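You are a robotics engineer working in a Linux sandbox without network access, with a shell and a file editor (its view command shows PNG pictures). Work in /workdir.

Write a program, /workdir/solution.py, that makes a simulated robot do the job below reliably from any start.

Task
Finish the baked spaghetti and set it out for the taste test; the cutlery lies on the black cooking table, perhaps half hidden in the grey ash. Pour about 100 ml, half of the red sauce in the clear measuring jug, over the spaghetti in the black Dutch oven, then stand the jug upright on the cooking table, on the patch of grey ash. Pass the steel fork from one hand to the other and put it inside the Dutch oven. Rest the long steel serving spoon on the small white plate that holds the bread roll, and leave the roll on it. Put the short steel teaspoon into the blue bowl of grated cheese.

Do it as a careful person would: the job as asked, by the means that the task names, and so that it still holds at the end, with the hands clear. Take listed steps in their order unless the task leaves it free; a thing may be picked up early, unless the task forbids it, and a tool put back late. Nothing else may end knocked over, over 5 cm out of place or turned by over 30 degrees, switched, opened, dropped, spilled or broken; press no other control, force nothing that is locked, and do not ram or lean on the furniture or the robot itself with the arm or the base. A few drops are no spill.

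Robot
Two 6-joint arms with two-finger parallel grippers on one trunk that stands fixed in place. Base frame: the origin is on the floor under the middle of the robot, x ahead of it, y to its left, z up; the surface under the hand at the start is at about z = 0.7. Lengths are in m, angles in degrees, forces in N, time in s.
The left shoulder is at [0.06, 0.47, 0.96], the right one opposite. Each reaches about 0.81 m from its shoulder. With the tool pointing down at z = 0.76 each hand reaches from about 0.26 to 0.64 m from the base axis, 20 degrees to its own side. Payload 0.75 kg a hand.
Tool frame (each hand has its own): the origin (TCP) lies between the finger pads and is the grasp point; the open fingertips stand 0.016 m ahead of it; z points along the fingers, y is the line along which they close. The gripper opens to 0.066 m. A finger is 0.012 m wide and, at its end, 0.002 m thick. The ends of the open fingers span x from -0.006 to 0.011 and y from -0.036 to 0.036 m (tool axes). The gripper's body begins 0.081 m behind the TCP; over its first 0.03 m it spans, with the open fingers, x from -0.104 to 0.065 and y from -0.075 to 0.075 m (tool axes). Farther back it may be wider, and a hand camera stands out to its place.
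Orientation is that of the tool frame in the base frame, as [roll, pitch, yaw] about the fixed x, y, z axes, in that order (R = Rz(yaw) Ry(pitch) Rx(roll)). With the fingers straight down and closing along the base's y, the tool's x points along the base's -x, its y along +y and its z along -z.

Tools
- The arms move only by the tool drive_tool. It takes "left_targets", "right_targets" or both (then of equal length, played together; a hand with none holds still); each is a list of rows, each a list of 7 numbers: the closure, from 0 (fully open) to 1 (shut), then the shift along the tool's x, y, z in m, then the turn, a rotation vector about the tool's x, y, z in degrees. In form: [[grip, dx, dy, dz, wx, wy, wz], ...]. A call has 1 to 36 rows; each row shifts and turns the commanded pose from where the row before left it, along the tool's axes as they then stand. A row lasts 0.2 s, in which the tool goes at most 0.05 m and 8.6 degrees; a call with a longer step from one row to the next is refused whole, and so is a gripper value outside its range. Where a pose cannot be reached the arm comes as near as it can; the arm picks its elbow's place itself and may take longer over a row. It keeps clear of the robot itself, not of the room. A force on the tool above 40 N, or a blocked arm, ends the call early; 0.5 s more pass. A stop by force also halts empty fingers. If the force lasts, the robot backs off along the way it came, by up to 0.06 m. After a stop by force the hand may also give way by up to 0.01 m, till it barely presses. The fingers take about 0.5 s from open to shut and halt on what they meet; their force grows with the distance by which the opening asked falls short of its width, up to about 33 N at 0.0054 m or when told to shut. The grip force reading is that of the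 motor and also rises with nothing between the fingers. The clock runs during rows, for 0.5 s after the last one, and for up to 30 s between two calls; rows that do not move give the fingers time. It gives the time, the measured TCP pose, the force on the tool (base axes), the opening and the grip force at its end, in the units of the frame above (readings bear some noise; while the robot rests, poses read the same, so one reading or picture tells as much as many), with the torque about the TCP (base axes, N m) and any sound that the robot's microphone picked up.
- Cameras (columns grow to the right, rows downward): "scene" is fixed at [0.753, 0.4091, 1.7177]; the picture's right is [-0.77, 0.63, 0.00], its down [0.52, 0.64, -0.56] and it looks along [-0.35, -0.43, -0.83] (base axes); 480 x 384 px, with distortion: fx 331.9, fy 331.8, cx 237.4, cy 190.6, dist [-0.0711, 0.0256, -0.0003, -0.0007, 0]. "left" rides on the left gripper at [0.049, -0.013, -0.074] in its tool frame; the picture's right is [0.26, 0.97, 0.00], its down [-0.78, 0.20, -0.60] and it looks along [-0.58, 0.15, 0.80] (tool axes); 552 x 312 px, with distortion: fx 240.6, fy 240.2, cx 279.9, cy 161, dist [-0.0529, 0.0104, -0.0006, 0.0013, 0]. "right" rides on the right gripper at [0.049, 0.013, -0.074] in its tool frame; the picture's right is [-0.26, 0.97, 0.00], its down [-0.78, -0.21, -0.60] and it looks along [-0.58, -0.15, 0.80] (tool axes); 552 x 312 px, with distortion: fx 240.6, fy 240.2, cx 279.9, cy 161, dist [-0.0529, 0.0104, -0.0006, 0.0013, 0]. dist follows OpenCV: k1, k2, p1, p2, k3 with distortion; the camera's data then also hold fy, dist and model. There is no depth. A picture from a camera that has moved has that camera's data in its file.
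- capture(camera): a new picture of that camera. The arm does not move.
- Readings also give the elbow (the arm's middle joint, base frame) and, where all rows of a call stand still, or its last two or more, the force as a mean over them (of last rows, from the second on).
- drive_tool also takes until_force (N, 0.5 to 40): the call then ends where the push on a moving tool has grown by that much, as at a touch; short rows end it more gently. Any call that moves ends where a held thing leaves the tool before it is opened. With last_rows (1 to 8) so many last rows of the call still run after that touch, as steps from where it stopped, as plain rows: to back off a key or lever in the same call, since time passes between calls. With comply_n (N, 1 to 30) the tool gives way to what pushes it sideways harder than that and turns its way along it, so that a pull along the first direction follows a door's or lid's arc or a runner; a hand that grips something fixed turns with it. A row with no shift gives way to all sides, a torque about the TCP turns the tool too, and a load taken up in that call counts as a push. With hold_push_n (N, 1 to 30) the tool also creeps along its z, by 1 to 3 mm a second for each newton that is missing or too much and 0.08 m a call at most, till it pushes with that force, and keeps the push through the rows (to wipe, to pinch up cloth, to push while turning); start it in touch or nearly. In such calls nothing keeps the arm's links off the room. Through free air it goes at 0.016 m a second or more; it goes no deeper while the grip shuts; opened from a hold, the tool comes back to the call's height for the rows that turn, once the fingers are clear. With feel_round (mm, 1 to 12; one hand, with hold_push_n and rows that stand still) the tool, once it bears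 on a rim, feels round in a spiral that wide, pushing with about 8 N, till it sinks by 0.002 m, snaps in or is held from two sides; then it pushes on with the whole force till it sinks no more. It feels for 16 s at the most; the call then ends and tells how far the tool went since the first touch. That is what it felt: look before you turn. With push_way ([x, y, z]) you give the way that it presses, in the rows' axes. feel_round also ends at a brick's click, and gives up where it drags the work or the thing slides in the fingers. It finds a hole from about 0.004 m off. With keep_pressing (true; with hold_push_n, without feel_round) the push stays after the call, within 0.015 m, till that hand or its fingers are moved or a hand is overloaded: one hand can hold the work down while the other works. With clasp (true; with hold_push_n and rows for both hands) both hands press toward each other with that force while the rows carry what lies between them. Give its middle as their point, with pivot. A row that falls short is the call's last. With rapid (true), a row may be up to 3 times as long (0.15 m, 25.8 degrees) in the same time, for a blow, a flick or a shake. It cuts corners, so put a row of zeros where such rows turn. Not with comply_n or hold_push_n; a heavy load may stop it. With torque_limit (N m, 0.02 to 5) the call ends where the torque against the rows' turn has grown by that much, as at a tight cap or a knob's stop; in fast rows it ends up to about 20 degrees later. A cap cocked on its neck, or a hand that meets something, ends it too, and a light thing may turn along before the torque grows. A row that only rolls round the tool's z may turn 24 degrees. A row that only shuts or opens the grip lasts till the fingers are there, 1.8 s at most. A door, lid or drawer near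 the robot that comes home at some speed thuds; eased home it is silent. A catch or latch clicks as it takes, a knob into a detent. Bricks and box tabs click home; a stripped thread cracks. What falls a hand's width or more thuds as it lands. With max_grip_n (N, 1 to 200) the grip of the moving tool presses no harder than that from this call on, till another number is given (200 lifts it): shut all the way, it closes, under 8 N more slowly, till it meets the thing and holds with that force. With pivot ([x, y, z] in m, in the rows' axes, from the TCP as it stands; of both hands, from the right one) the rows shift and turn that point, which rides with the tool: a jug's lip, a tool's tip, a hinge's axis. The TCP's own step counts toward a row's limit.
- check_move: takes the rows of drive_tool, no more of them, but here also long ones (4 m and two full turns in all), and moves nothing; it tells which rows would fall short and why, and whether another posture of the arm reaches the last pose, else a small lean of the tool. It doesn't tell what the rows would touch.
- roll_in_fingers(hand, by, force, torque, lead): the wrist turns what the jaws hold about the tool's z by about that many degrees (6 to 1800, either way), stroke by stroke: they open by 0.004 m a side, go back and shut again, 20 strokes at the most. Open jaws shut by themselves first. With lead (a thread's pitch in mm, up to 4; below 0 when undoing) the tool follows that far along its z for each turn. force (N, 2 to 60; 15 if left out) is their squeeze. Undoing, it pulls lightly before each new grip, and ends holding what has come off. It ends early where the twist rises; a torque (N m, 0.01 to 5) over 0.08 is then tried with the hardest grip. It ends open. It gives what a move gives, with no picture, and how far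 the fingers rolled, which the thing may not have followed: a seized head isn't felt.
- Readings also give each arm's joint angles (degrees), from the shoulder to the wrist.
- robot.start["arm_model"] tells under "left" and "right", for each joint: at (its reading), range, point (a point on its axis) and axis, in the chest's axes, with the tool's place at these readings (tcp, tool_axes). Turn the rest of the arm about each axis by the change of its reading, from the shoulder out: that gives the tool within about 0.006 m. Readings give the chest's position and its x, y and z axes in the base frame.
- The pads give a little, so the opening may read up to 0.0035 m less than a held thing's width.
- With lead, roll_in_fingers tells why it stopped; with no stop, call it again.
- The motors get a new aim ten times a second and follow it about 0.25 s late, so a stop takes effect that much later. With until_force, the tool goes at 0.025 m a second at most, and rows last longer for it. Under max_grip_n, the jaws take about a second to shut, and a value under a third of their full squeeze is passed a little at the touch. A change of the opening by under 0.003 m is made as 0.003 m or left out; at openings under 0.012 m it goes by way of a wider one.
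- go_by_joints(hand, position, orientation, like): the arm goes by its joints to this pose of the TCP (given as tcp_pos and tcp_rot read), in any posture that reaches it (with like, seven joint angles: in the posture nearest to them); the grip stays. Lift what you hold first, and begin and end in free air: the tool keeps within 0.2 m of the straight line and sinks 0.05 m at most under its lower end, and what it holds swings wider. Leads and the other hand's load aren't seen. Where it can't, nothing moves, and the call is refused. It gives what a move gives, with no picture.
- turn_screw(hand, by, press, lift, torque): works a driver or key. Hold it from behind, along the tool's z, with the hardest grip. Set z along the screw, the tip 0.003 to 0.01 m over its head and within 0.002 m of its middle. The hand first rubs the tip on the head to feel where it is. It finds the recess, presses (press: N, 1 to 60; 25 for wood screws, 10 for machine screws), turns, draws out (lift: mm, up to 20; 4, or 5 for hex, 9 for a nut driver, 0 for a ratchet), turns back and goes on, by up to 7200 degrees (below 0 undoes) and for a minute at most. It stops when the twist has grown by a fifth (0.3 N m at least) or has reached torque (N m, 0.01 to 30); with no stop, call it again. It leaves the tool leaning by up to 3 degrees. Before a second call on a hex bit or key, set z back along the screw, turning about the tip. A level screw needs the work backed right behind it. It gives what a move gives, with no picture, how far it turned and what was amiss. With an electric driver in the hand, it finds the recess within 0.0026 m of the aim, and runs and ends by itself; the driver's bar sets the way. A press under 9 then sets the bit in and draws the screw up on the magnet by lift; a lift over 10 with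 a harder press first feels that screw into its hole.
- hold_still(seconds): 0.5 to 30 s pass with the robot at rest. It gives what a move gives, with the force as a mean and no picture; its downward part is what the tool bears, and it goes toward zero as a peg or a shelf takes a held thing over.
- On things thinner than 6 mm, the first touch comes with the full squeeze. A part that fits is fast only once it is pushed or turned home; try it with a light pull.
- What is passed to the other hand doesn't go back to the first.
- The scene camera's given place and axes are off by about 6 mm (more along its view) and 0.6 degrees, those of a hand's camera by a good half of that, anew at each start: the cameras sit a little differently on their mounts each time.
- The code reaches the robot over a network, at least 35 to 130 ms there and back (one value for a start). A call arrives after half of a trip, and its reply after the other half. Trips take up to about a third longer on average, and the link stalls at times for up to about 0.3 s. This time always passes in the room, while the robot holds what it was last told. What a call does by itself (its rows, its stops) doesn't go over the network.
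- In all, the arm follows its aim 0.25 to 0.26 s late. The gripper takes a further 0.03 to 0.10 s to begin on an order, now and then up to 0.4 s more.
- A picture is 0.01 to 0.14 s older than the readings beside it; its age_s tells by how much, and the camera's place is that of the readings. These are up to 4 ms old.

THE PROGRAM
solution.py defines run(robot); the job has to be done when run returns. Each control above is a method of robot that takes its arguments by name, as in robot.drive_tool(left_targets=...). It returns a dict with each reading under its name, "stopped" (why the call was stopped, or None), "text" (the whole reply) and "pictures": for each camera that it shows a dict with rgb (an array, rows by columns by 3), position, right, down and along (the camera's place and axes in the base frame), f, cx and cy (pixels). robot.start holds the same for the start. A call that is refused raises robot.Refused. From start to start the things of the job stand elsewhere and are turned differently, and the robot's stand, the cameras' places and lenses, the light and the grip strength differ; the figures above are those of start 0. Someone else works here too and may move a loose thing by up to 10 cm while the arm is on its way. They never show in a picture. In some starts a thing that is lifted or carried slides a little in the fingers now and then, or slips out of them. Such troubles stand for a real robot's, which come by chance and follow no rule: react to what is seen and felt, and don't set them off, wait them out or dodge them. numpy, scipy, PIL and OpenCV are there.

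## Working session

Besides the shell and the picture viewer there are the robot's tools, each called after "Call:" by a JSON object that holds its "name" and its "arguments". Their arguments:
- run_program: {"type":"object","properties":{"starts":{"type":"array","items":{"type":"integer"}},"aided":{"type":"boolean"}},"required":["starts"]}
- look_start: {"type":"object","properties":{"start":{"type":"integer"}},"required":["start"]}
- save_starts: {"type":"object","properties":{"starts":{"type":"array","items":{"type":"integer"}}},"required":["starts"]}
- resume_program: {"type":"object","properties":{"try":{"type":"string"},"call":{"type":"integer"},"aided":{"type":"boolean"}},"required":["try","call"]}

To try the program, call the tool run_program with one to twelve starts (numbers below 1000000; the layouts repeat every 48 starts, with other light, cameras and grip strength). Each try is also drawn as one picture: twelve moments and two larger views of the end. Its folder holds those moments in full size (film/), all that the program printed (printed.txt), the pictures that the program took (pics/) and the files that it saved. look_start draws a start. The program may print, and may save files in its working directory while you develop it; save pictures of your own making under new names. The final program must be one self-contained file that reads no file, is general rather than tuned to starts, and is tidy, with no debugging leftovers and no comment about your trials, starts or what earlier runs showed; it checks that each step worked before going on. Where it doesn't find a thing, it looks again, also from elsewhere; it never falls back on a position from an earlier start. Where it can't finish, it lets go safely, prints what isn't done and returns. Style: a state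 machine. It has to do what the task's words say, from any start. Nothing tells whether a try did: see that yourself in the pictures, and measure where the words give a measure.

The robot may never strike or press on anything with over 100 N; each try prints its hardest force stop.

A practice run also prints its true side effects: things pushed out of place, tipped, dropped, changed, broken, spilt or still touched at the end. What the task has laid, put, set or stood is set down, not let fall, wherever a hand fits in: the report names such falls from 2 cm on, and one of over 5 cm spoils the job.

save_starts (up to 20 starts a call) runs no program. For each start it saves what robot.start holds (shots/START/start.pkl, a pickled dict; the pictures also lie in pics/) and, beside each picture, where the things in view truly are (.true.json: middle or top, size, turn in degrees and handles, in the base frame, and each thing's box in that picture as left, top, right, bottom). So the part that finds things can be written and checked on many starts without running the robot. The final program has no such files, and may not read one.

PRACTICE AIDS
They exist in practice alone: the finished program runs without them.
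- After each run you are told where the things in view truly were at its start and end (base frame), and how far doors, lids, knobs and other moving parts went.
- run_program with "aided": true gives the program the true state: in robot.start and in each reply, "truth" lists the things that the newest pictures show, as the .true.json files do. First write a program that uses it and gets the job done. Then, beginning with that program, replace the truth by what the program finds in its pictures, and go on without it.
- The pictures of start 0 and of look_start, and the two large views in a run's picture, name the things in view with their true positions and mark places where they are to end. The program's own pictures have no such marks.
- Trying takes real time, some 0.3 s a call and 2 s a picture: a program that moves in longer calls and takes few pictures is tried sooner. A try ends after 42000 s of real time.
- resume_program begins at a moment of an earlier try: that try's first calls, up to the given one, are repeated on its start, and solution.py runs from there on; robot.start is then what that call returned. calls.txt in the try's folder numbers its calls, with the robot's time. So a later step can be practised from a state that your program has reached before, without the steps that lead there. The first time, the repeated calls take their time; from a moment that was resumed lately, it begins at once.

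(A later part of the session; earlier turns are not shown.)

View /workdir/dev/m0.png

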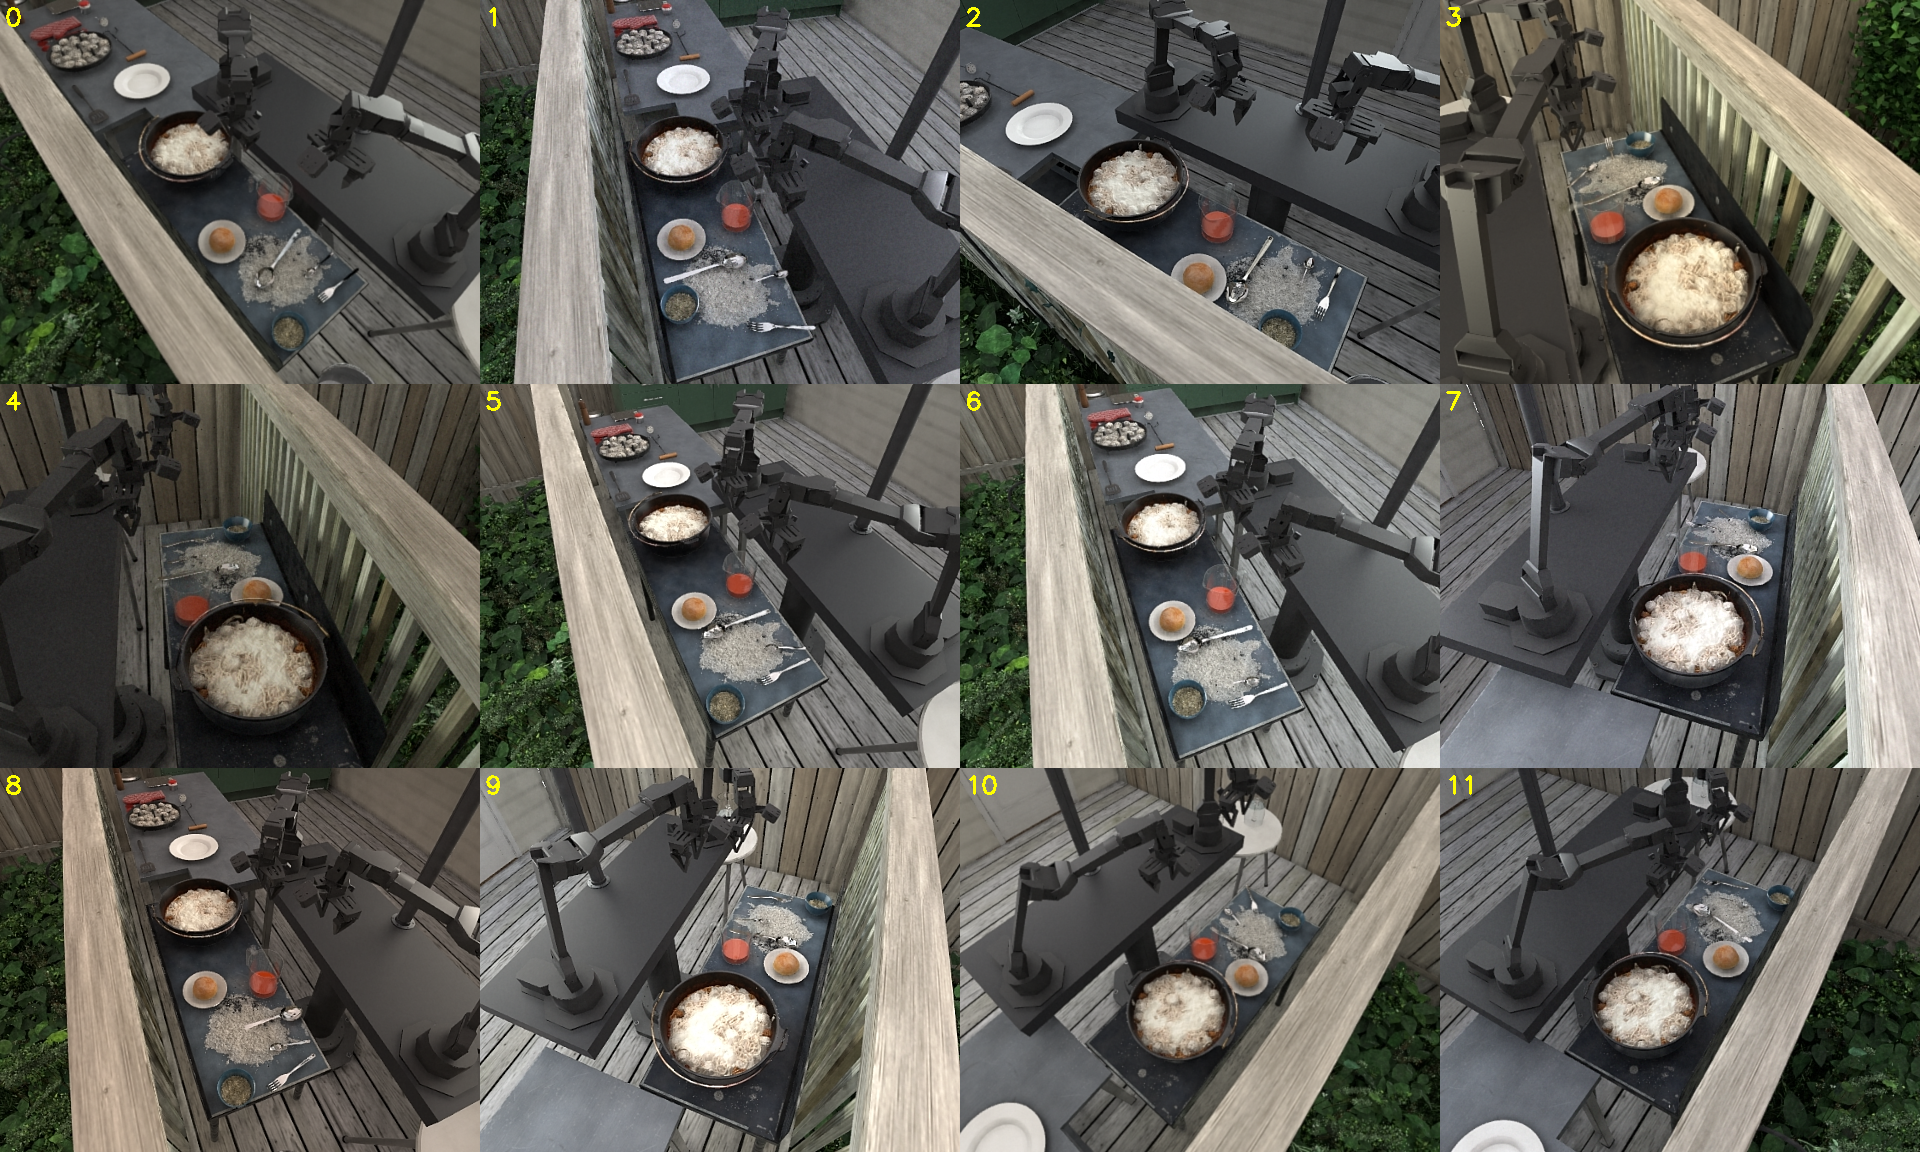

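View /workdir/dev/m1.png

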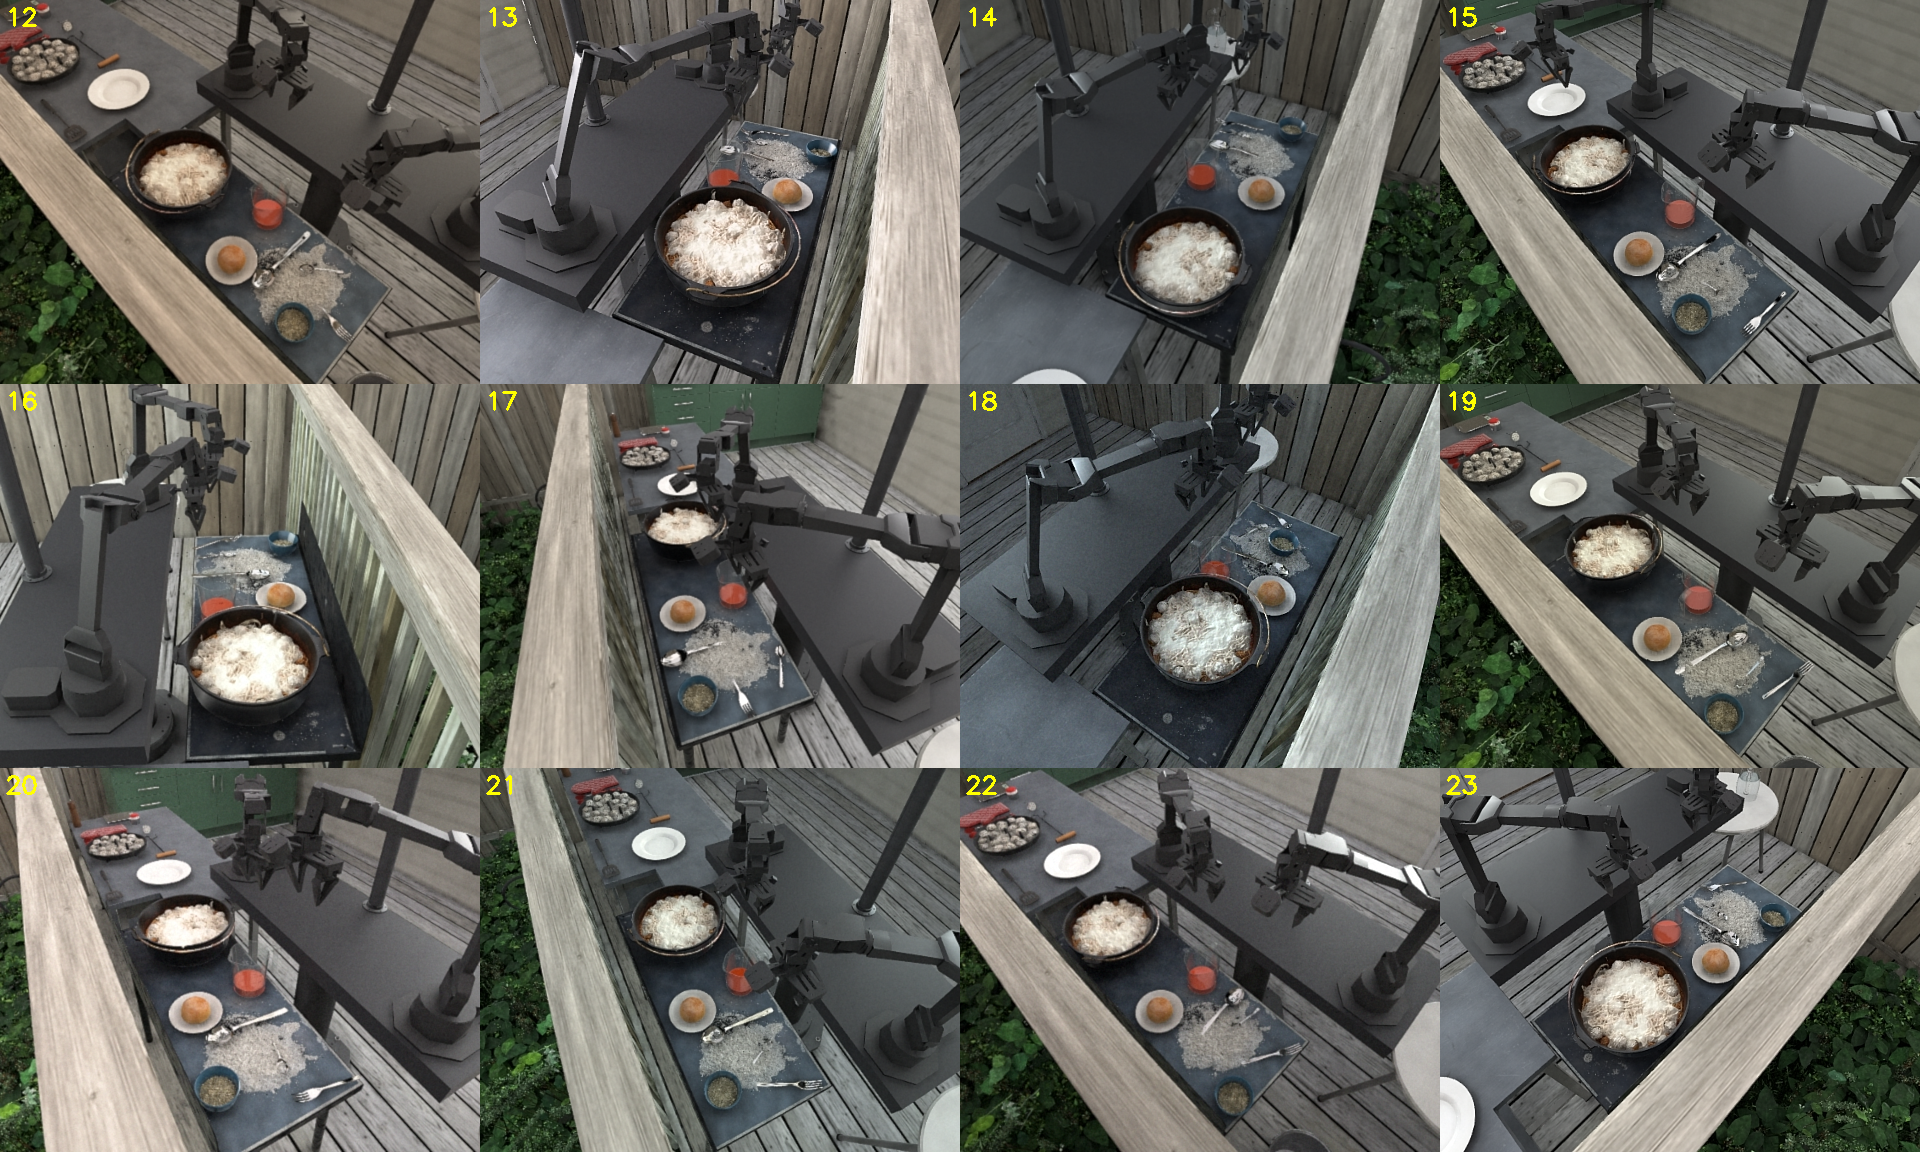

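```bash
cd /workdir; python3 - <<'E'
import cv2,numpy as np
ims=[]
for s in [1,2,3,8,13,17]:
    ims.append(np.hstack([cv2.resize(cv2.imread(f'/workdir/shots/{s}/pics/000_{c}.png'),None,fx=1,fy=1,interpolation=cv2.INTER_CUBIC) for c in ['left','right']]))
cv2.imwrite('dev/h.png',np.vstack([np.hstack(ims[2*r:2*r+2]) for r in range(3)]))
im=cv2.imread('shots/1/pics/000_scene.png')
cv2.imwrite('dev/z.png',cv2.resize(im[90:384,120:380],None,fx=4,fy=4,interpolation=cv2.INTER_CUBIC))
import pickle
for s in range(48):
    d=pickle.load(open(f'shots/{s}/start.pkl','rb'))
    print(s,d['pictures']['scene']['position'],d['pictures']['scene']['f'],d['pictures']['scene']['rgb'].shape,d['pictures']['left']['f'],d['pictures']['left']['rgb'].shape,d['left_tcp_pos'],d['right_tcp_pos'],d['chest position'],d['left_gripper_width'])
E
```

```text
0 [0.753  0.4091 1.7177] 331.9 (384, 480, 3) 240.6 (312, 552, 3) [0.2987, 0.1919, 1.1399] [0.3428, -0.0871, 1.0455] [-0.0002, -0.0001, 0.96] 0.066
1 [0.5868 0.5969 1.6656] 339.7 (384, 480, 3) 240.6 (312, 552, 3) [0.3077, 0.1762, 1.0742] [0.282, -0.0684, 1.0452] [-0.0002, 0.0001, 0.9598] 0.066
2 [0.9176 0.2563 1.6533] 359.9 (384, 480, 3) 240.6 (312, 552, 3) [0.3021, 0.1851, 1.1311] [0.2786, -0.0814, 1.0861] [-0.0001, 0.0, 0.9598] 0.0661
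3 [ 0.252  -0.8293  1.5935] 394.0 (384, 480, 3) 240.6 (312, 552, 3) [0.3154, 0.1617, 1.0837] [0.2839, -0.0594, 1.074] [-0.0001, 0.0, 0.9601] 0.0661
4 [ 0.3545 -0.8364  1.5505] 395.9 (384, 480, 3) 240.6 (312, 552, 3) [0.348, 0.2316, 1.0675] [0.2713, -0.1021, 1.0882] [-0.0001, -0.0001, 0.96] 0.0661
5 [0.7271 0.5927 1.604 ] 300.9 (384, 480, 3) 240.6 (312, 552, 3) [0.3263, 0.1385, 1.0452] [0.3301, -0.1269, 1.0459] [0.0002, -0.0, 0.9599] 0.066
6 [0.6872 0.56   1.6573] 316.4 (384, 480, 3) 240.6 (312, 552, 3) [0.3265, 0.1379, 1.0462] [0.3392, -0.0997, 1.0459] [0.0002, 0.0, 0.96] 0.0661
7 [ 0.535  -0.8785  1.5275] 334.3 (384, 480, 3) 240.6 (312, 552, 3) [0.2657, 0.1172, 1.095] [0.2795, -0.077, 1.0873] [0.0, 0.0002, 0.96] 0.0659
8 [0.6949 0.5627 1.6411] 308.7 (384, 480, 3) 240.6 (312, 552, 3) [0.2678, 0.1118, 1.093] [0.3337, -0.1187, 1.045] [-0.0, 0.0, 0.9599] 0.066
9 [ 0.6138 -0.7846  1.6022] 315.8 (384, 480, 3) 240.6 (312, 552, 3) [0.3335, 0.1207, 1.0455] [0.2695, -0.1077, 1.102] [0.0002, 0.0001, 0.9599] 0.0661
10 [ 0.7684 -0.4816  1.7005] 299.2 (384, 480, 3) 240.6 (312, 552, 3) [0.3157, 0.275, 1.1547] [0.2881, -0.036, 1.0746] [-0.0, 0.0, 0.9601] 0.0659
11 [ 0.8294 -0.8866  1.9322] 438.7 (384, 480, 3) 240.6 (312, 552, 3) [0.3673, 0.2002, 1.0457] [0.3433, -0.0881, 1.0454] [0.0001, -0.0001, 0.96] 0.066
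12 [0.8753 0.3161 1.727 ] 350.0 (384, 480, 3) 240.6 (312, 552, 3) [0.3569, 0.2192, 1.0464] [0.2654, -0.1156, 1.0941] [0.0001, 0.0001, 0.9599] 0.066
13 [ 0.5894 -0.8579  1.4541] 359.9 (384, 480, 3) 240.6 (312, 552, 3) [0.3572, 0.2185, 1.046] [0.3429, -0.0879, 1.0452] [-0.0002, -0.0002, 0.9598] 0.066
14 [ 0.7607 -1.0217  1.8433] 441.5 (384, 480, 3) 240.6 (312, 552, 3) [0.3596, 0.2137, 1.0462] [0.2733, -0.0992, 1.0844] [-0.0, -0.0001, 0.9601] 0.066
15 [0.776  0.502  1.6745] 347.4 (384, 480, 3) 240.6 (312, 552, 3) [0.3026, 0.1841, 1.0881] [0.3968, -0.4706, 1.0838] [0.0003, -0.0, 0.96] 0.0659
16 [ 0.3347 -1.1666  1.6599] 478.1 (384, 480, 3) 240.6 (312, 552, 3) [0.3223, 0.1477, 1.0464] [0.2807, -0.0695, 1.045] [0.0001, -0.0, 0.96] 0.066
17 [0.5667 0.6692 1.5415] 302.6 (384, 480, 3) 240.6 (312, 552, 3) [0.3582, 0.2168, 1.0461] [0.3437, -0.0871, 1.045] [-0.0, 0.0001, 0.96] 0.066
18 [ 0.6514 -0.6302  1.6096] 325.7 (384, 480, 3) 240.6 (312, 552, 3) [0.2905, 0.2034, 1.1036] [0.2835, -0.0613, 1.0449] [0.0002, -0.0003, 0.9599] 0.0661
19 [0.847  0.4534 1.6687] 328.8 (384, 480, 3) 240.6 (312, 552, 3) [0.3397, 0.2883, 1.1038] [0.2812, -0.0702, 1.045] [0.0, -0.0, 0.96] 0.0661
20 [0.7361 0.705  1.5027] 342.5 (384, 480, 3) 240.6 (312, 552, 3) [0.2935, 0.1983, 1.1268] [0.2871, -0.0383, 1.0442] [-0.0001, -0.0001, 0.9601] 0.0659
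21 [0.6682 0.5236 1.7231] 324.8 (384, 480, 3) 240.6 (312, 552, 3) [0.3658, 0.2704, 1.087] [0.2883, -0.0297, 1.0442] [0.0001, 0.0, 0.96] 0.066
22 [0.818  0.4841 1.7162] 336.5 (384, 480, 3) 240.6 (312, 552, 3) [0.2867, 0.2083, 1.1477] [0.2854, -0.0518, 1.0449] [0.0001, 0.0001, 0.96] 0.066
23 [ 0.884  -0.5557  1.6741] 336.6 (384, 480, 3) 240.6 (312, 552, 3) [0.3346, 0.1175, 1.0452] [0.3612, -0.2115, 1.0463] [-0.0001, -0.0, 0.96] 0.066
24 [ 0.6557 -0.9318  1.5259] 329.5 (384, 480, 3) 240.6 (312, 552, 3) [0.3216, 0.1488, 1.0461] [0.3285, -0.1326, 1.0459] [0.0001, 0.0001, 0.9599] 0.0659
25 [0.7024 0.6221 1.4527] 327.2 (384, 480, 3) 240.6 (312, 552, 3) [0.3168, 0.1589, 1.0464] [0.2607, -0.1257, 1.0869] [0.0001, 0.0, 0.9598] 0.0659
26 [0.764  0.5703 1.6216] 330.3 (384, 480, 3) 240.6 (312, 552, 3) [0.313, 0.1665, 1.0684] [0.3375, -0.1073, 1.0457] [0.0001, -0.0, 0.9602] 0.0661
27 [0.7618 0.7351 1.499 ] 319.4 (384, 480, 3) 240.6 (312, 552, 3) [0.3004, 0.2912, 1.1337] [0.2849, -0.0545, 1.0456] [0.0, -0.0001, 0.9599] 0.066
28 [ 0.9748 -0.3933  1.787 ] 373.2 (384, 480, 3) 240.6 (312, 552, 3) [0.3342, 0.1178, 1.046] [0.3212, -0.1491, 1.0459] [-0.0001, 0.0, 0.96] 0.0659
29 [ 0.8155 -0.4274  1.7047] 368.1 (384, 480, 3) 240.6 (312, 552, 3) [0.3867, 0.3138, 1.0942] [0.2884, -0.0293, 1.0443] [-0.0001, -0.0, 0.96] 0.0659
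30 [ 0.7487 -0.8597  1.9524] 438.2 (384, 480, 3) 240.6 (312, 552, 3) [0.3645, 0.2059, 1.0461] [0.2841, -0.0571, 1.0455] [0.0, -0.0001, 0.9601] 0.0659
31 [ 0.9158 -1.0085  1.8795] 478.1 (384, 480, 3) 240.6 (312, 552, 3) [0.3094, 0.1736, 1.0852] [0.2764, -0.0865, 1.0847] [0.0, 0.0, 0.9602] 0.066
32 [-0.2855  0.3854  1.4968] 367.9 (384, 480, 3) 240.6 (312, 552, 3) [0.325, 0.1397, 1.0456] [0.2822, -0.0686, 1.045] [-0.0, -0.0, 0.96] 0.066
33 [ 0.9065 -0.6757  1.5891] 328.0 (384, 480, 3) 240.6 (312, 552, 3) [0.3103, 0.1707, 1.0902] [0.3382, -0.1047, 1.0454] [-0.0001, -0.0002, 0.96] 0.066
34 [ 0.764  -0.4684  1.7603] 327.3 (384, 480, 3) 240.6 (312, 552, 3) [0.3429, 0.2402, 1.0994] [0.2844, -0.0552, 1.0454] [0.0001, -0.0001, 0.96] 0.0661
35 [ 0.7833 -0.6412  1.6913] 304.1 (384, 480, 3) 240.6 (312, 552, 3) [0.2933, 0.1996, 1.1113] [0.3343, -0.1163, 1.0457] [-0.0001, -0.0001, 0.96] 0.066
36 [ 0.6712 -0.4896  1.7242] 326.9 (384, 480, 3) 240.6 (312, 552, 3) [0.3059, 0.1793, 1.0995] [0.2819, -0.0677, 1.0454] [0.0001, -0.0001, 0.9599] 0.066
37 [0.9287 0.5594 1.9599] 473.7 (384, 480, 3) 240.6 (312, 552, 3) [0.3199, 0.1527, 1.0456] [0.3414, -0.0927, 1.0452] [-0.0001, 0.0001, 0.96] 0.0661
38 [0.641  0.7336 1.445 ] 343.9 (384, 480, 3) 240.6 (312, 552, 3) [0.3075, 0.176, 1.0999] [0.3332, -0.1208, 1.0446] [-0.0001, 0.0001, 0.9599] 0.0659
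39 [ 0.7028 -0.5914  1.7265] 315.1 (384, 480, 3) 240.6 (312, 552, 3) [0.2592, 0.1304, 1.0941] [0.3211, -0.1492, 1.0463] [-0.0002, 0.0002, 0.96] 0.066
40 [0.4937 1.3239 1.9643] 478.1 (384, 480, 3) 240.6 (312, 552, 3) [0.3135, 0.1652, 1.0468] [0.3407, -0.0957, 1.0451] [0.0001, 0.0, 0.96] 0.0659
41 [ 0.2124 -0.9248  1.5383] 435.5 (384, 480, 3) 240.6 (312, 552, 3) [0.3157, 0.1618, 1.0943] [0.336, -0.1097, 1.0454] [0.0, -0.0003, 0.9599] 0.066
42 [0.6766 0.5065 1.7072] 303.8 (384, 480, 3) 240.6 (312, 552, 3) [0.3134, 0.1655, 1.0464] [0.2731, -0.0977, 1.1013] [0.0001, 0.0001, 0.9601] 0.0659
43 [ 0.5497 -0.9807  1.9179] 448.3 (384, 480, 3) 240.6 (312, 552, 3) [0.3146, 0.1631, 1.0772] [0.2821, -0.066, 1.0457] [0.0001, -0.0001, 0.96] 0.066
44 [0.8181 0.4891 1.7176] 328.6 (384, 480, 3) 240.6 (312, 552, 3) [0.3942, 0.2818, 1.0466] [0.283, -0.0624, 1.0447] [-0.0001, -0.0001, 0.9601] 0.066
45 [ 0.621  -1.0836  2.2949] 478.1 (384, 480, 3) 240.6 (312, 552, 3) [0.366, 0.2035, 1.0462] [0.2881, -0.0343, 1.0442] [0.0001, 0.0001, 0.9601] 0.0661
46 [0.6207 0.6504 1.635 ] 305.5 (384, 480, 3) 240.6 (312, 552, 3) [0.381, 0.3396, 1.0993] [0.2876, -0.034, 1.0449] [0.0, -0.0, 0.9599] 0.0659
47 [0.7951 0.3375 1.7497] 343.0 (384, 480, 3) 240.6 (312, 552, 3) [0.3653, 0.2044, 1.0457] [0.2748, -0.0942, 1.0881] [-0.0, -0.0001, 0.96] 0.0659
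```

View /workdir/dev/h.png

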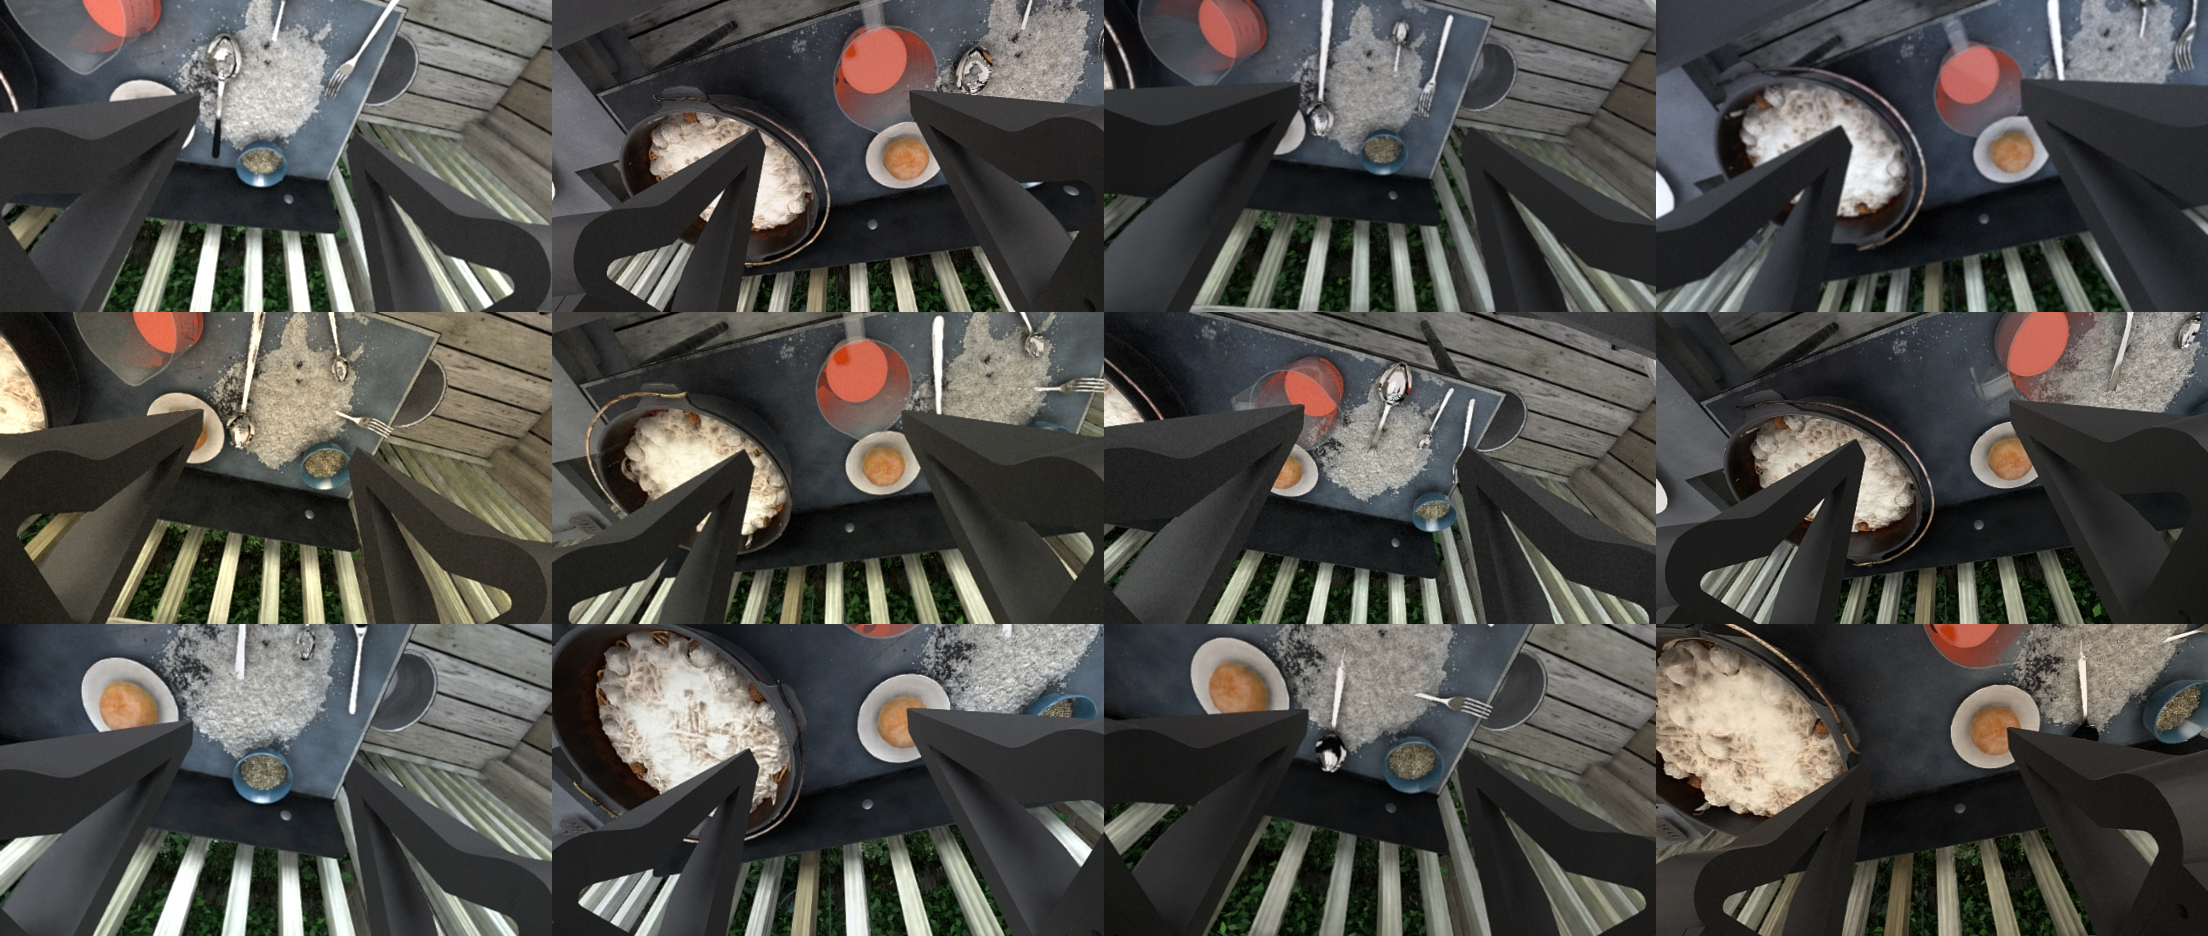

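View /workdir/dev/z.png

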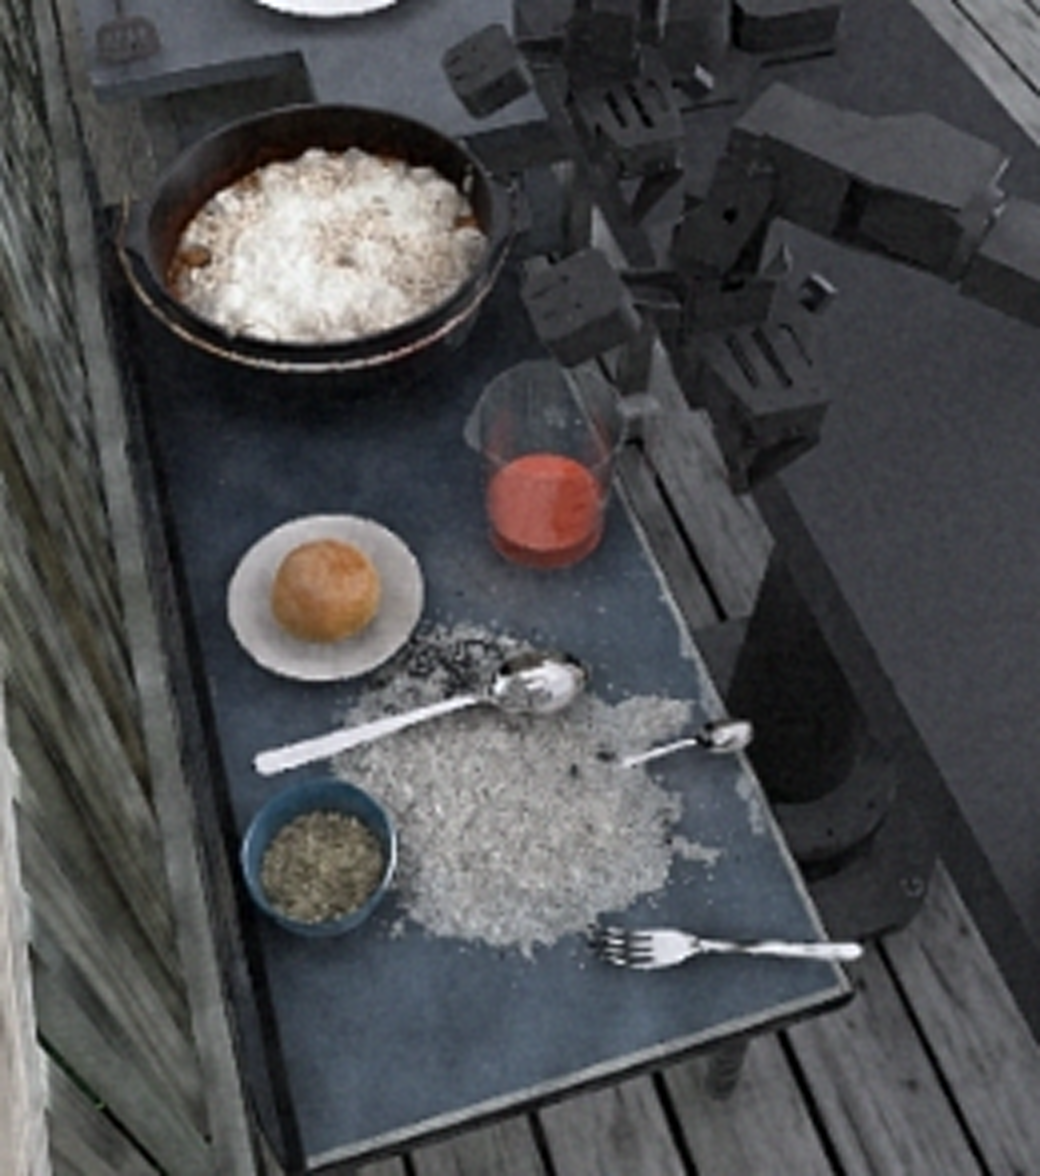

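```bash
cd /workdir; which gcc g++ cc clang; python3 -V; python3 -c "
import pkgutil; print(sorted(m.name for m in pkgutil.iter_modules() if 'site-packages' in str(m.module_finder) or 'dist-packages' in str(m.module_finder)))"; df -h . | tail -1; lscpu | grep -E 'Model name|Flags' | cut -c1-300
cat > solution.py <<'E'
import numpy as np, pickle, time
from scipy.spatial.transform import Rotation as Rot
LOG=[]
def pose(r,h):
    return np.array(r[h+'_tcp_pos']), Rot.from_euler('xyz',r[h+'_tcp_rot'],degrees=True).as_matrix()
def rows(p0,R0,p1,R1,g,step=0.03,ang=7):
    rv=Rot.from_matrix(R0.T@R1).as_rotvec()
    n=max(1,int(np.ceil(max(np.linalg.norm(p1-p0)/step,np.degrees(np.linalg.norm(rv))/ang))))
    out=[];R=R0
    for i in range(n):
        out.append([g,*(R.T@(p1-p0)/n),*np.degrees(rv/n)]); R=R@Rot.from_rotvec(rv/n).as_matrix()
    return [[float(x) for x in r] for r in out]
def down(yaw,pitch=0,az=0):
    R=Rot.from_euler('z',yaw,degrees=True).as_matrix()@np.diag([-1.,1,-1])
    a=np.radians(az)
    return Rot.from_rotvec(np.radians(pitch)*np.array([np.sin(a),-np.cos(a),0])).as_matrix()@R
def run(robot):
    print([a for a in dir(robot) if not a.startswith('_')])
    r=robot.start
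    cmd={h:pose(r,h) for h in ('left','right')}
    def go(h,p,R,g=0.0):
        t=time.time()
        r=robot.drive_tool(**{h+'_targets':rows(*cmd[h],np.array(p),R,g)})
        cmd[h]=(np.array(p),R)
        pm,Rm=pose(r,h)
        print(h,'clock',r['clock'],'err mm',np.round((pm-p)*1000,1),'deg',np.round(Rot.from_matrix(Rm@R.T).as_rotvec(degrees=True),1),r[h+'_force'],r[h+'_joint angles'],r['stopped'],list(r['pictures']),round(time.time()-t,2))
        return r
    def snap(c):
        t=time.time()
        r=robot.capture(camera=c)
        LOG.append({k:(v if k!='pictures' else {c:dict(p) for c,p in v.items()}) for k,v in r.items()})
        print('snap',c,r.get('clock'),round(time.time()-t,2))
        return r
    r=go('right',[0.35,-0.3,1.08],down(0))
    print(r['text'])
    r=snap('right'); print(r['text']); print(r.keys())
    print(robot.check_move(left_targets=[[0,-0.5,0,0,0,0,0]])['text'])
    for p,R in [([0.35,0.2,1.0],down(0)),([0.35,0.2,0.9],down(0)),([0.35,0.2,0.95],down(0,20,180)),([0.35,0.3,0.9],down(0,20,180)),([0.35,0.3,0.8],down(0)),([0.32,0.22,0.8],down(0)),([0.4,0.22,0.8],down(-30)),([0.4,0.25,0.95],down(-90)),([0.45,0.2,0.95],down(-170,30,-10)),([0.45,0.05,1.0],down(-170,30,-30))]:
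        r=go('left',p,R); snap('left'); snap('scene')
    for i in range(3):
        r=robot.drive_tool(left_targets=[[0,0,0,0,0,0,0]]); print(r['left_tcp_pos'],r['left_tcp_rot'],r['left_force'])
    for g in (0.5,0.75,1.0):
        r=robot.drive_tool(left_targets=[[g,0,0,0,0,0,0]]); print(r['clock'],r['left_gripper_width'],r['left_grip_force']); snap('left')
    go('left',[0.35,0.3,1.05],down(-90))
    for p,R in [([0.3,-0.05,1.0],down(0)),([0.28,-0.05,0.93],down(0)),([0.33,-0.12,0.95],down(90)),([0.35,-0.3,1.05],down(0,20,180))]:
        r=go('right',p,R); snap('right')
    pickle.dump(LOG,open('log.pkl','wb'))
E
```

```text
Python 3.13.15
['OpenGL', 'PIL', 'absl', 'etils', 'fsspec', 'glfw', 'importlib_resources', 'mujoco', 'numpy', 'scipy', 'typing_extensions', 'zipp']
/dev/vda        252G  1.5G   80G   2% /which: no gcc in (/usr/local/sbin:/usr/local/bin:/usr/sbin:/usr/bin:/sbin:/bin)
which: no g++ in (/usr/local/sbin:/usr/local/bin:/usr/sbin:/usr/bin:/sbin:/bin)
which: no cc in (/usr/local/sbin:/usr/local/bin:/usr/sbin:/usr/bin:/sbin:/bin)
which: no clang in (/usr/local/sbin:/usr/local/bin:/usr/sbin:/usr/bin:/sbin:/bin)
bash: lscpu: command not found
```

Call:
{"name": "run_program", "arguments": {"starts": [1], "aided": true}}

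```text
start 1: the program ran to its end; ended at 39 s after 51 calls; force stops 0; side effects: none; picture: runs/004_start1/film.png
truly, at the start (base frame, m): measuring jug middle [0.315, -0.03, 0.772], turned 180.0 degrees; dutch oven middle [0.453, -0.32, 0.777], turned -13.0 degrees; cooking table coal spot top [0.45, 0.18, 0.7], turned -90.0 degrees; fork middle [0.325, 0.357, 0.711], turned -18.0 degrees; serving spoon middle [0.482, 0.125, 0.711], turned 179.0 degrees; bread plate middle [0.53, 0.0, 0.71], turned -90.0 degrees; teaspoon middle [0.309, 0.205, 0.707], turned 178.0 degrees; parmesan bowl middle [0.584, 0.226, 0.728], turned -89.0 degrees; cheesy meatball middle [0.324, -0.282, 0.799]; wire bail middle [0.477, -0.228, 0.835], turned to -0.0 degrees (shut 0.0, open 90.0); baked spaghetti serving middle [0.376, -0.24, 0.767]; baked spaghetti serving middle [0.422, -0.213, 0.769]; plain meatball middle [0.317, -0.314, 0.791]; baked spaghetti serving middle [0.345, -0.289, 0.769]; baked spaghetti serving middle [0.476, -0.213, 0.768]; cheesy meatball middle [0.331, -0.349, 0.801]
truly, at the end (base frame, m): measuring jug middle [0.315, -0.03, 0.772], turned 180.0 degrees; dutch oven middle [0.453, -0.32, 0.777], turned -13.0 degrees; cooking table coal spot top [0.45, 0.18, 0.7], turned -90.0 degrees; fork middle [0.325, 0.357, 0.711], turned -18.0 degrees; serving spoon middle [0.482, 0.125, 0.711], turned 179.0 degrees; bread plate middle [0.53, 0.0, 0.71], turned -90.0 degrees; teaspoon middle [0.309, 0.205, 0.707], turned 178.0 degrees; parmesan bowl middle [0.584, 0.226, 0.728], turned -89.0 degrees; cheesy meatball middle [0.324, -0.282, 0.799]; cheesy meatball middle [0.331, -0.349, 0.801]; plain meatball middle [0.317,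 -0.314, 0.791]; wire bail middle [0.477, -0.228, 0.835], turned to -0.0 degrees (shut 0.0, open 90.0); cheesy meatball middle [0.337, -0.383, 0.792]; baked spaghetti serving middle [0.345, -0.289, 0.769]; baked spaghetti serving middle [0.34, -0.34, 0.768]; baked spaghetti serving middle [0.41, -0.333, 0.771]
truly, parts that move: wire bail turns from 0 (shut) to 90 (open) degrees: -0 at the start, -0 to -0 on the way, -0 at the end
.18
snap left None 0.47
snap scene None 0.49
left clock 6.3 err mm [-2.3  1.5  2.5] deg [-0.2 -0.7 -0.1] [-12.5, 8.4, -1.6] [37.2, 19.3, 0.0, 86.7, 11.6, 89.6, 35.3] None [] 1.26
snap left None 0.52
snap scene None 0.46
left clock 7.8 err mm [-1.5 -1.3 -6.8] deg [ 0.3  1.3 -0.1] [14.6, -7.3, -3.6] [25.5, 16.3, 0.0, 104.1, 8.9, 79.2, 22.2] None [] 1.42
snap left None 0.46
snap scene None 0.5
left clock 9.2 err mm [ 3.9 -1.6  7. ] deg [-0.6 -0.3  0.1] [2.2, 0.0, 6.0] [30.0, 16.1, 0.0, 122.5, 0.7, 40.9, 29.5] None [] 1.41
snap left None 0.48
snap scene None 0.49
left clock 10.5 err mm [1.8 2.9 3.8] deg [-0.5 -0.4  0.1] [-8.8, 8.3, 2.7] [43.3, 19.1, 0.0, 118.2, 0.2, 42.1, 43.3] None [] 1.11
snap left None 0.45
snap scene None 0.49
left clock 12.1 err mm [-2.5  0.2  4.5] deg [-0.2 -0.2  0.1] [-12.3, 7.8, 2.0] [36.4, 27.4, 0.0, 103.1, 0.2, 49.3, 6.4] None [] 1.64
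snap left None 0.52
snap scene None 0.52
left clock 14.6 err mm [ -2.3  -1.9 -13.7] deg [0.8 1.6 0.4] [0.8, -0.9, -9.0] [33.2, 13.5, 0.0, 96.3, 0.2, 72.0, -56.5] None [] 2.31
snap left None 0.51
snap scene None 0.48
left clock 17.8 err mm [  1.2   0.5 -10.2] deg [0.8 1.2 0.4] [12.5, -12.1, -1.5] [40.8, 11.7, 0.0, 103.3, -22.3, 42.4, -115.4] None [] 3.2
snap left None 0.59
snap scene None 0.52
left clock 19.8 err mm [1.  2.6 0.5] deg [ 0.2 -0.3 -0. ] [-11.6, 14.6, -5.0] [50.5, 24.6, 0.0, 72.0, -12.7, 55.5, -115.0] None [] 2.25
snap left None 0.49
snap scene None 0.51
[0.4512, 0.0519, 1.0009] [159.7, -22.8, 14.1] [-10.2, 15.1, -3.9]
[0.4512, 0.0518, 1.001] [159.7, -22.8, 14.1] [-10.0, 14.2, -5.1]
[0.4512, 0.0517, 1.0011] [159.7, -22.8, 14.1] [-10.7, 13.6, -4.7]
23.1 0.033 0.0
snap left None 0.48
24.1 0.016 0.0
snap left None 0.49
25.1 0.0 24.1
snap left None 0.61
left clock 28.5 err mm [-0.4 -3.3 -5.4] deg [ 0.   0.3 -0.4] [8.1, -5.9, 0.4] [30.8, -3.9, 0.0, 97.5, 0.1, 86.7, -59.7] None [] 3.26
right clock 30.8 err mm [-2.4 -1.1  1.7] deg [ 0.3 -0.1  0.2] [-10.0, -17.7, -7.3] [60.4, 25.0, 0.0, 66.0, 0.1, 88.7, 60.2] None [] 2.38
snap right None 0.71
right clock 32.0 err mm [0.7 0.3 5.2] deg [ 0.4 -0.2  0.1] [3.9, 4.8, 5.1] [62.3, 25.2, 0.0, 78.5, 0.1, 75.8, 62.1] None [] 1.36
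snap right None 0.51
right clock 35.2 err mm [-1.   4.1 -8.8] deg [-0.6  0.5 -0.1] [10.3, 15.3, -1.9] [52.7, 19.9, 0.0, 85.6, 0.0, 75.2, -37.2] None [] 3.02
snap right None 0.49
right clock 38.6 err mm [ -0.6  -0.1 -11.1] deg [-0.2  1.5  0.6] [-0.5, 0.2, -8.6] [25.3, 8.3, 0.0, 86.2, 9.0, 105.2, 25.5] None [] 3.15
snap right None 0.67
```

```bash
cd /workdir; ls runs/004_start1 runs/004_start1/*/ | head -120 | tr '\n' ' '; head -40 runs/004_start1/printed.txt; head -8 runs/004_start1/calls.txt | cut -c1-300
```

```text
runs/004_start1: calls.txt film film.png log.pkl pics printed.txt solution.py  runs/004_start1/film/: 00_0s.png 01_4s.png 02_6s.png 03_8s.png 04_9s.png 05_11s.png 06_15s.png 07_18s.png 08_20s.png 09_25s.png 10_39s.png 11_39s.png  runs/004_start1/pics/: 000_left.json 000_left.png 000_right.json 000_right.png 000_scene.json 000_scene.png 002_right.json 002_right.png 005_left.json 005_left.png 006_scene.json 006_scene.png 008_left.json 008_left.png 009_scene.json 009_scene.png 011_left.json 011_left.png 012_scene.json 012_scene.png 014_left.json 014_left.png 015_scene.json 015_scene.png 017_left.json 017_left.png 018_scene.json 018_scene.png 020_left.json 020_left.png 021_scene.json 021_scene.png 023_left.json 023_left.png 024_scene.json 024_scene.png 026_left.json 026_left.png 027_scene.json 027_scene.png 029_left.json 029_left.png 030_scene.json 030_scene.png 032_left.json 032_left.png 033_scene.json 033_scene.png 038_left.json 038_left.png 040_left.json 040_left.png 043_left.json 043_left.png 047_right.json 047_right.png 049_right.json 049_right.png 051_right.json 051_right.png 054_right.json 054_right.png ['Refused', 'start']
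right clock 2.4 err mm [ 2.1  0.1 -5.2] deg [-0.1  0.6  0.1] [12.1, 7.5, 5.5] [30.1, -3.6, 0.0, 91.5, 0.2, 92.8, 29.9] None [] 2.35
clock: 2.4
left_tcp_pos: [0.3077, 0.1762, 1.0743]
left_tcp_rot: [179.6, -0.2, -179.9]
left_force: [-0.3, 2.2, -0.9]
left_ft_torque: [-0.13, 0.03, 0.0]
left_gripper_width: 0.066
left_grip_force: 0.1
left_joint angles: [49.9, 5.3, 0.0, 80.8, -0.1, 94.5, 49.9]
left_elbow: [0.1159, 0.4038, 1.2533]
right_tcp_pos: [0.3521, -0.2999, 1.0748]
right_tcp_rot: [-179.9, -0.6, -179.9]
right_force: [12.1, 7.5, 5.5]
right_ft_torque: [-0.12, -0.08, -0.04]
right_gripper_width: 0.066
right_grip_force: 0.1
right_joint angles: [30.1, -3.6, 0.0, 91.5, 0.2, 92.8, 29.9]
right_elbow: [0.0951, -0.4501, 1.2631]
right joints allow a turn about the tool's z of: [140.0, -200.0]
chest position: [-0.0002, 0.0001, 0.9598]
chest axes: [[1.0, 0.0, 0.0], [0.0, 1.0, 0.0], [0.0, 0.0, 1.0]]
snap right None 0.57
taken
dict_keys(['stopped', 'text', 'taken', 'truth', 'pictures'])
left hand would fall short: row 1 (row 1: the arm is stretched; short by 0.323 m and 0.0 degrees; no clear posture reaches the last pose from here)
left clock 3.6 err mm [-0.2 -0.6  9.5] deg [-0.6 -0.7 -0.2] [0.5, -1.4, 6.6] [43.0, 7.1, 0.0, 90.8, 0.0, 81.3, 42.7] None [] 1.15
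snap left None 0.5
snap scene None 0.48
left clock 5.1 err mm [ 2.2 -1.6  8.9] deg [-0.6 -0.7 -0.2] [1.5, -1.1, 6.4] [42.9, 13.0, 0.0, 102.7, 0.0, 63.4, 42.7] None [] 1.18
snap left None 0.47
snap scene None 0.49
left clock 6.3 err mm [-2.3  1.5  2.5] deg [-0.2 -0.7 -0.1] [-12.5, 8.4, -1.6] [37.2, 19.3, 0.0, 86.7, 11.6, 89.6, 35.3] None [] 1.26
snap left None 0.52
snap scene None 0.46
left clock 7.8 err mm [-1.5 -1.3 -6.8] deg [ 0.3  1.3 -0.1] [14.6, -7.3, -3.6] [25.5, 16.3, 0.0, 104.1, 8.9, 79.2, 22.2] None [] 1.42
snap left None 0.46
snap scene None 0.5
left clock 9.2 err mm [ 3.9 -1.6  7. ] deg [-0.6 -0.3  0.1] [2.2, 0.0, 6.0] [30.0, 16.1, 0.0, 122.5, 0.7, 40.9, 29.5] None [] 1.41
snap left None 0.48
1 2.4 s drive_tool
2 2.4 s capture
3 2.5 s check_move
4 3.6 s drive_tool
5 3.7 s capture
6 3.7 s capture
7 5.1 s drive_tool
8 5.1 s capture
```

```bash
cd /workdir; cat > dev/mont.py <<'E'
import sys,cv2,numpy as np,os
def mont(ims,cols,out,scale=1.0,labels=None):
    H=max(i.shape[0] for i in ims);W=max(i.shape[1] for i in ims)
    rows=(len(ims)+cols-1)//cols
    M=np.zeros((int(H*scale)*rows,int(W*scale)*cols,3),np.uint8)
    for k,im in enumerate(ims):
        if im.ndim==2: im=cv2.cvtColor(im,cv2.COLOR_GRAY2BGR)
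        im=cv2.resize(im,(int(im.shape[1]*scale),int(im.shape[0]*scale)),interpolation=cv2.INTER_CUBIC if scale>=1 else cv2.INTER_AREA)
        if labels: cv2.putText(im,str(labels[k]),(3,14),0,0.5,(0,255,255),1)
        r,c=divmod(k,cols); y,x=r*int(H*scale),c*int(W*scale)
        M[y:y+im.shape[0],x:x+im.shape[1]]=im
    cv2.imwrite(out,M)
if __name__=='__main__':
    cols=int(sys.argv[1]);sc=float(sys.argv[2]);fs=sys.argv[3:]
    mont([cv2.imread(f) for f in fs],cols,'/workdir/dev/v.png',sc,[os.path.basename(f)[:-4] for f in fs])
E
cd runs/004_start1/pics; python3 /workdir/dev/mont.py 3 1 005_left.png 008_left.png 011_left.png 014_left.png 017_left.png 020_left.png 023_left.png 029_left.png 032_left.png 043_left.png 047_right.png 049_right.png 051_right.png 054_right.png 002_right.png
```

```text
(no output)
```

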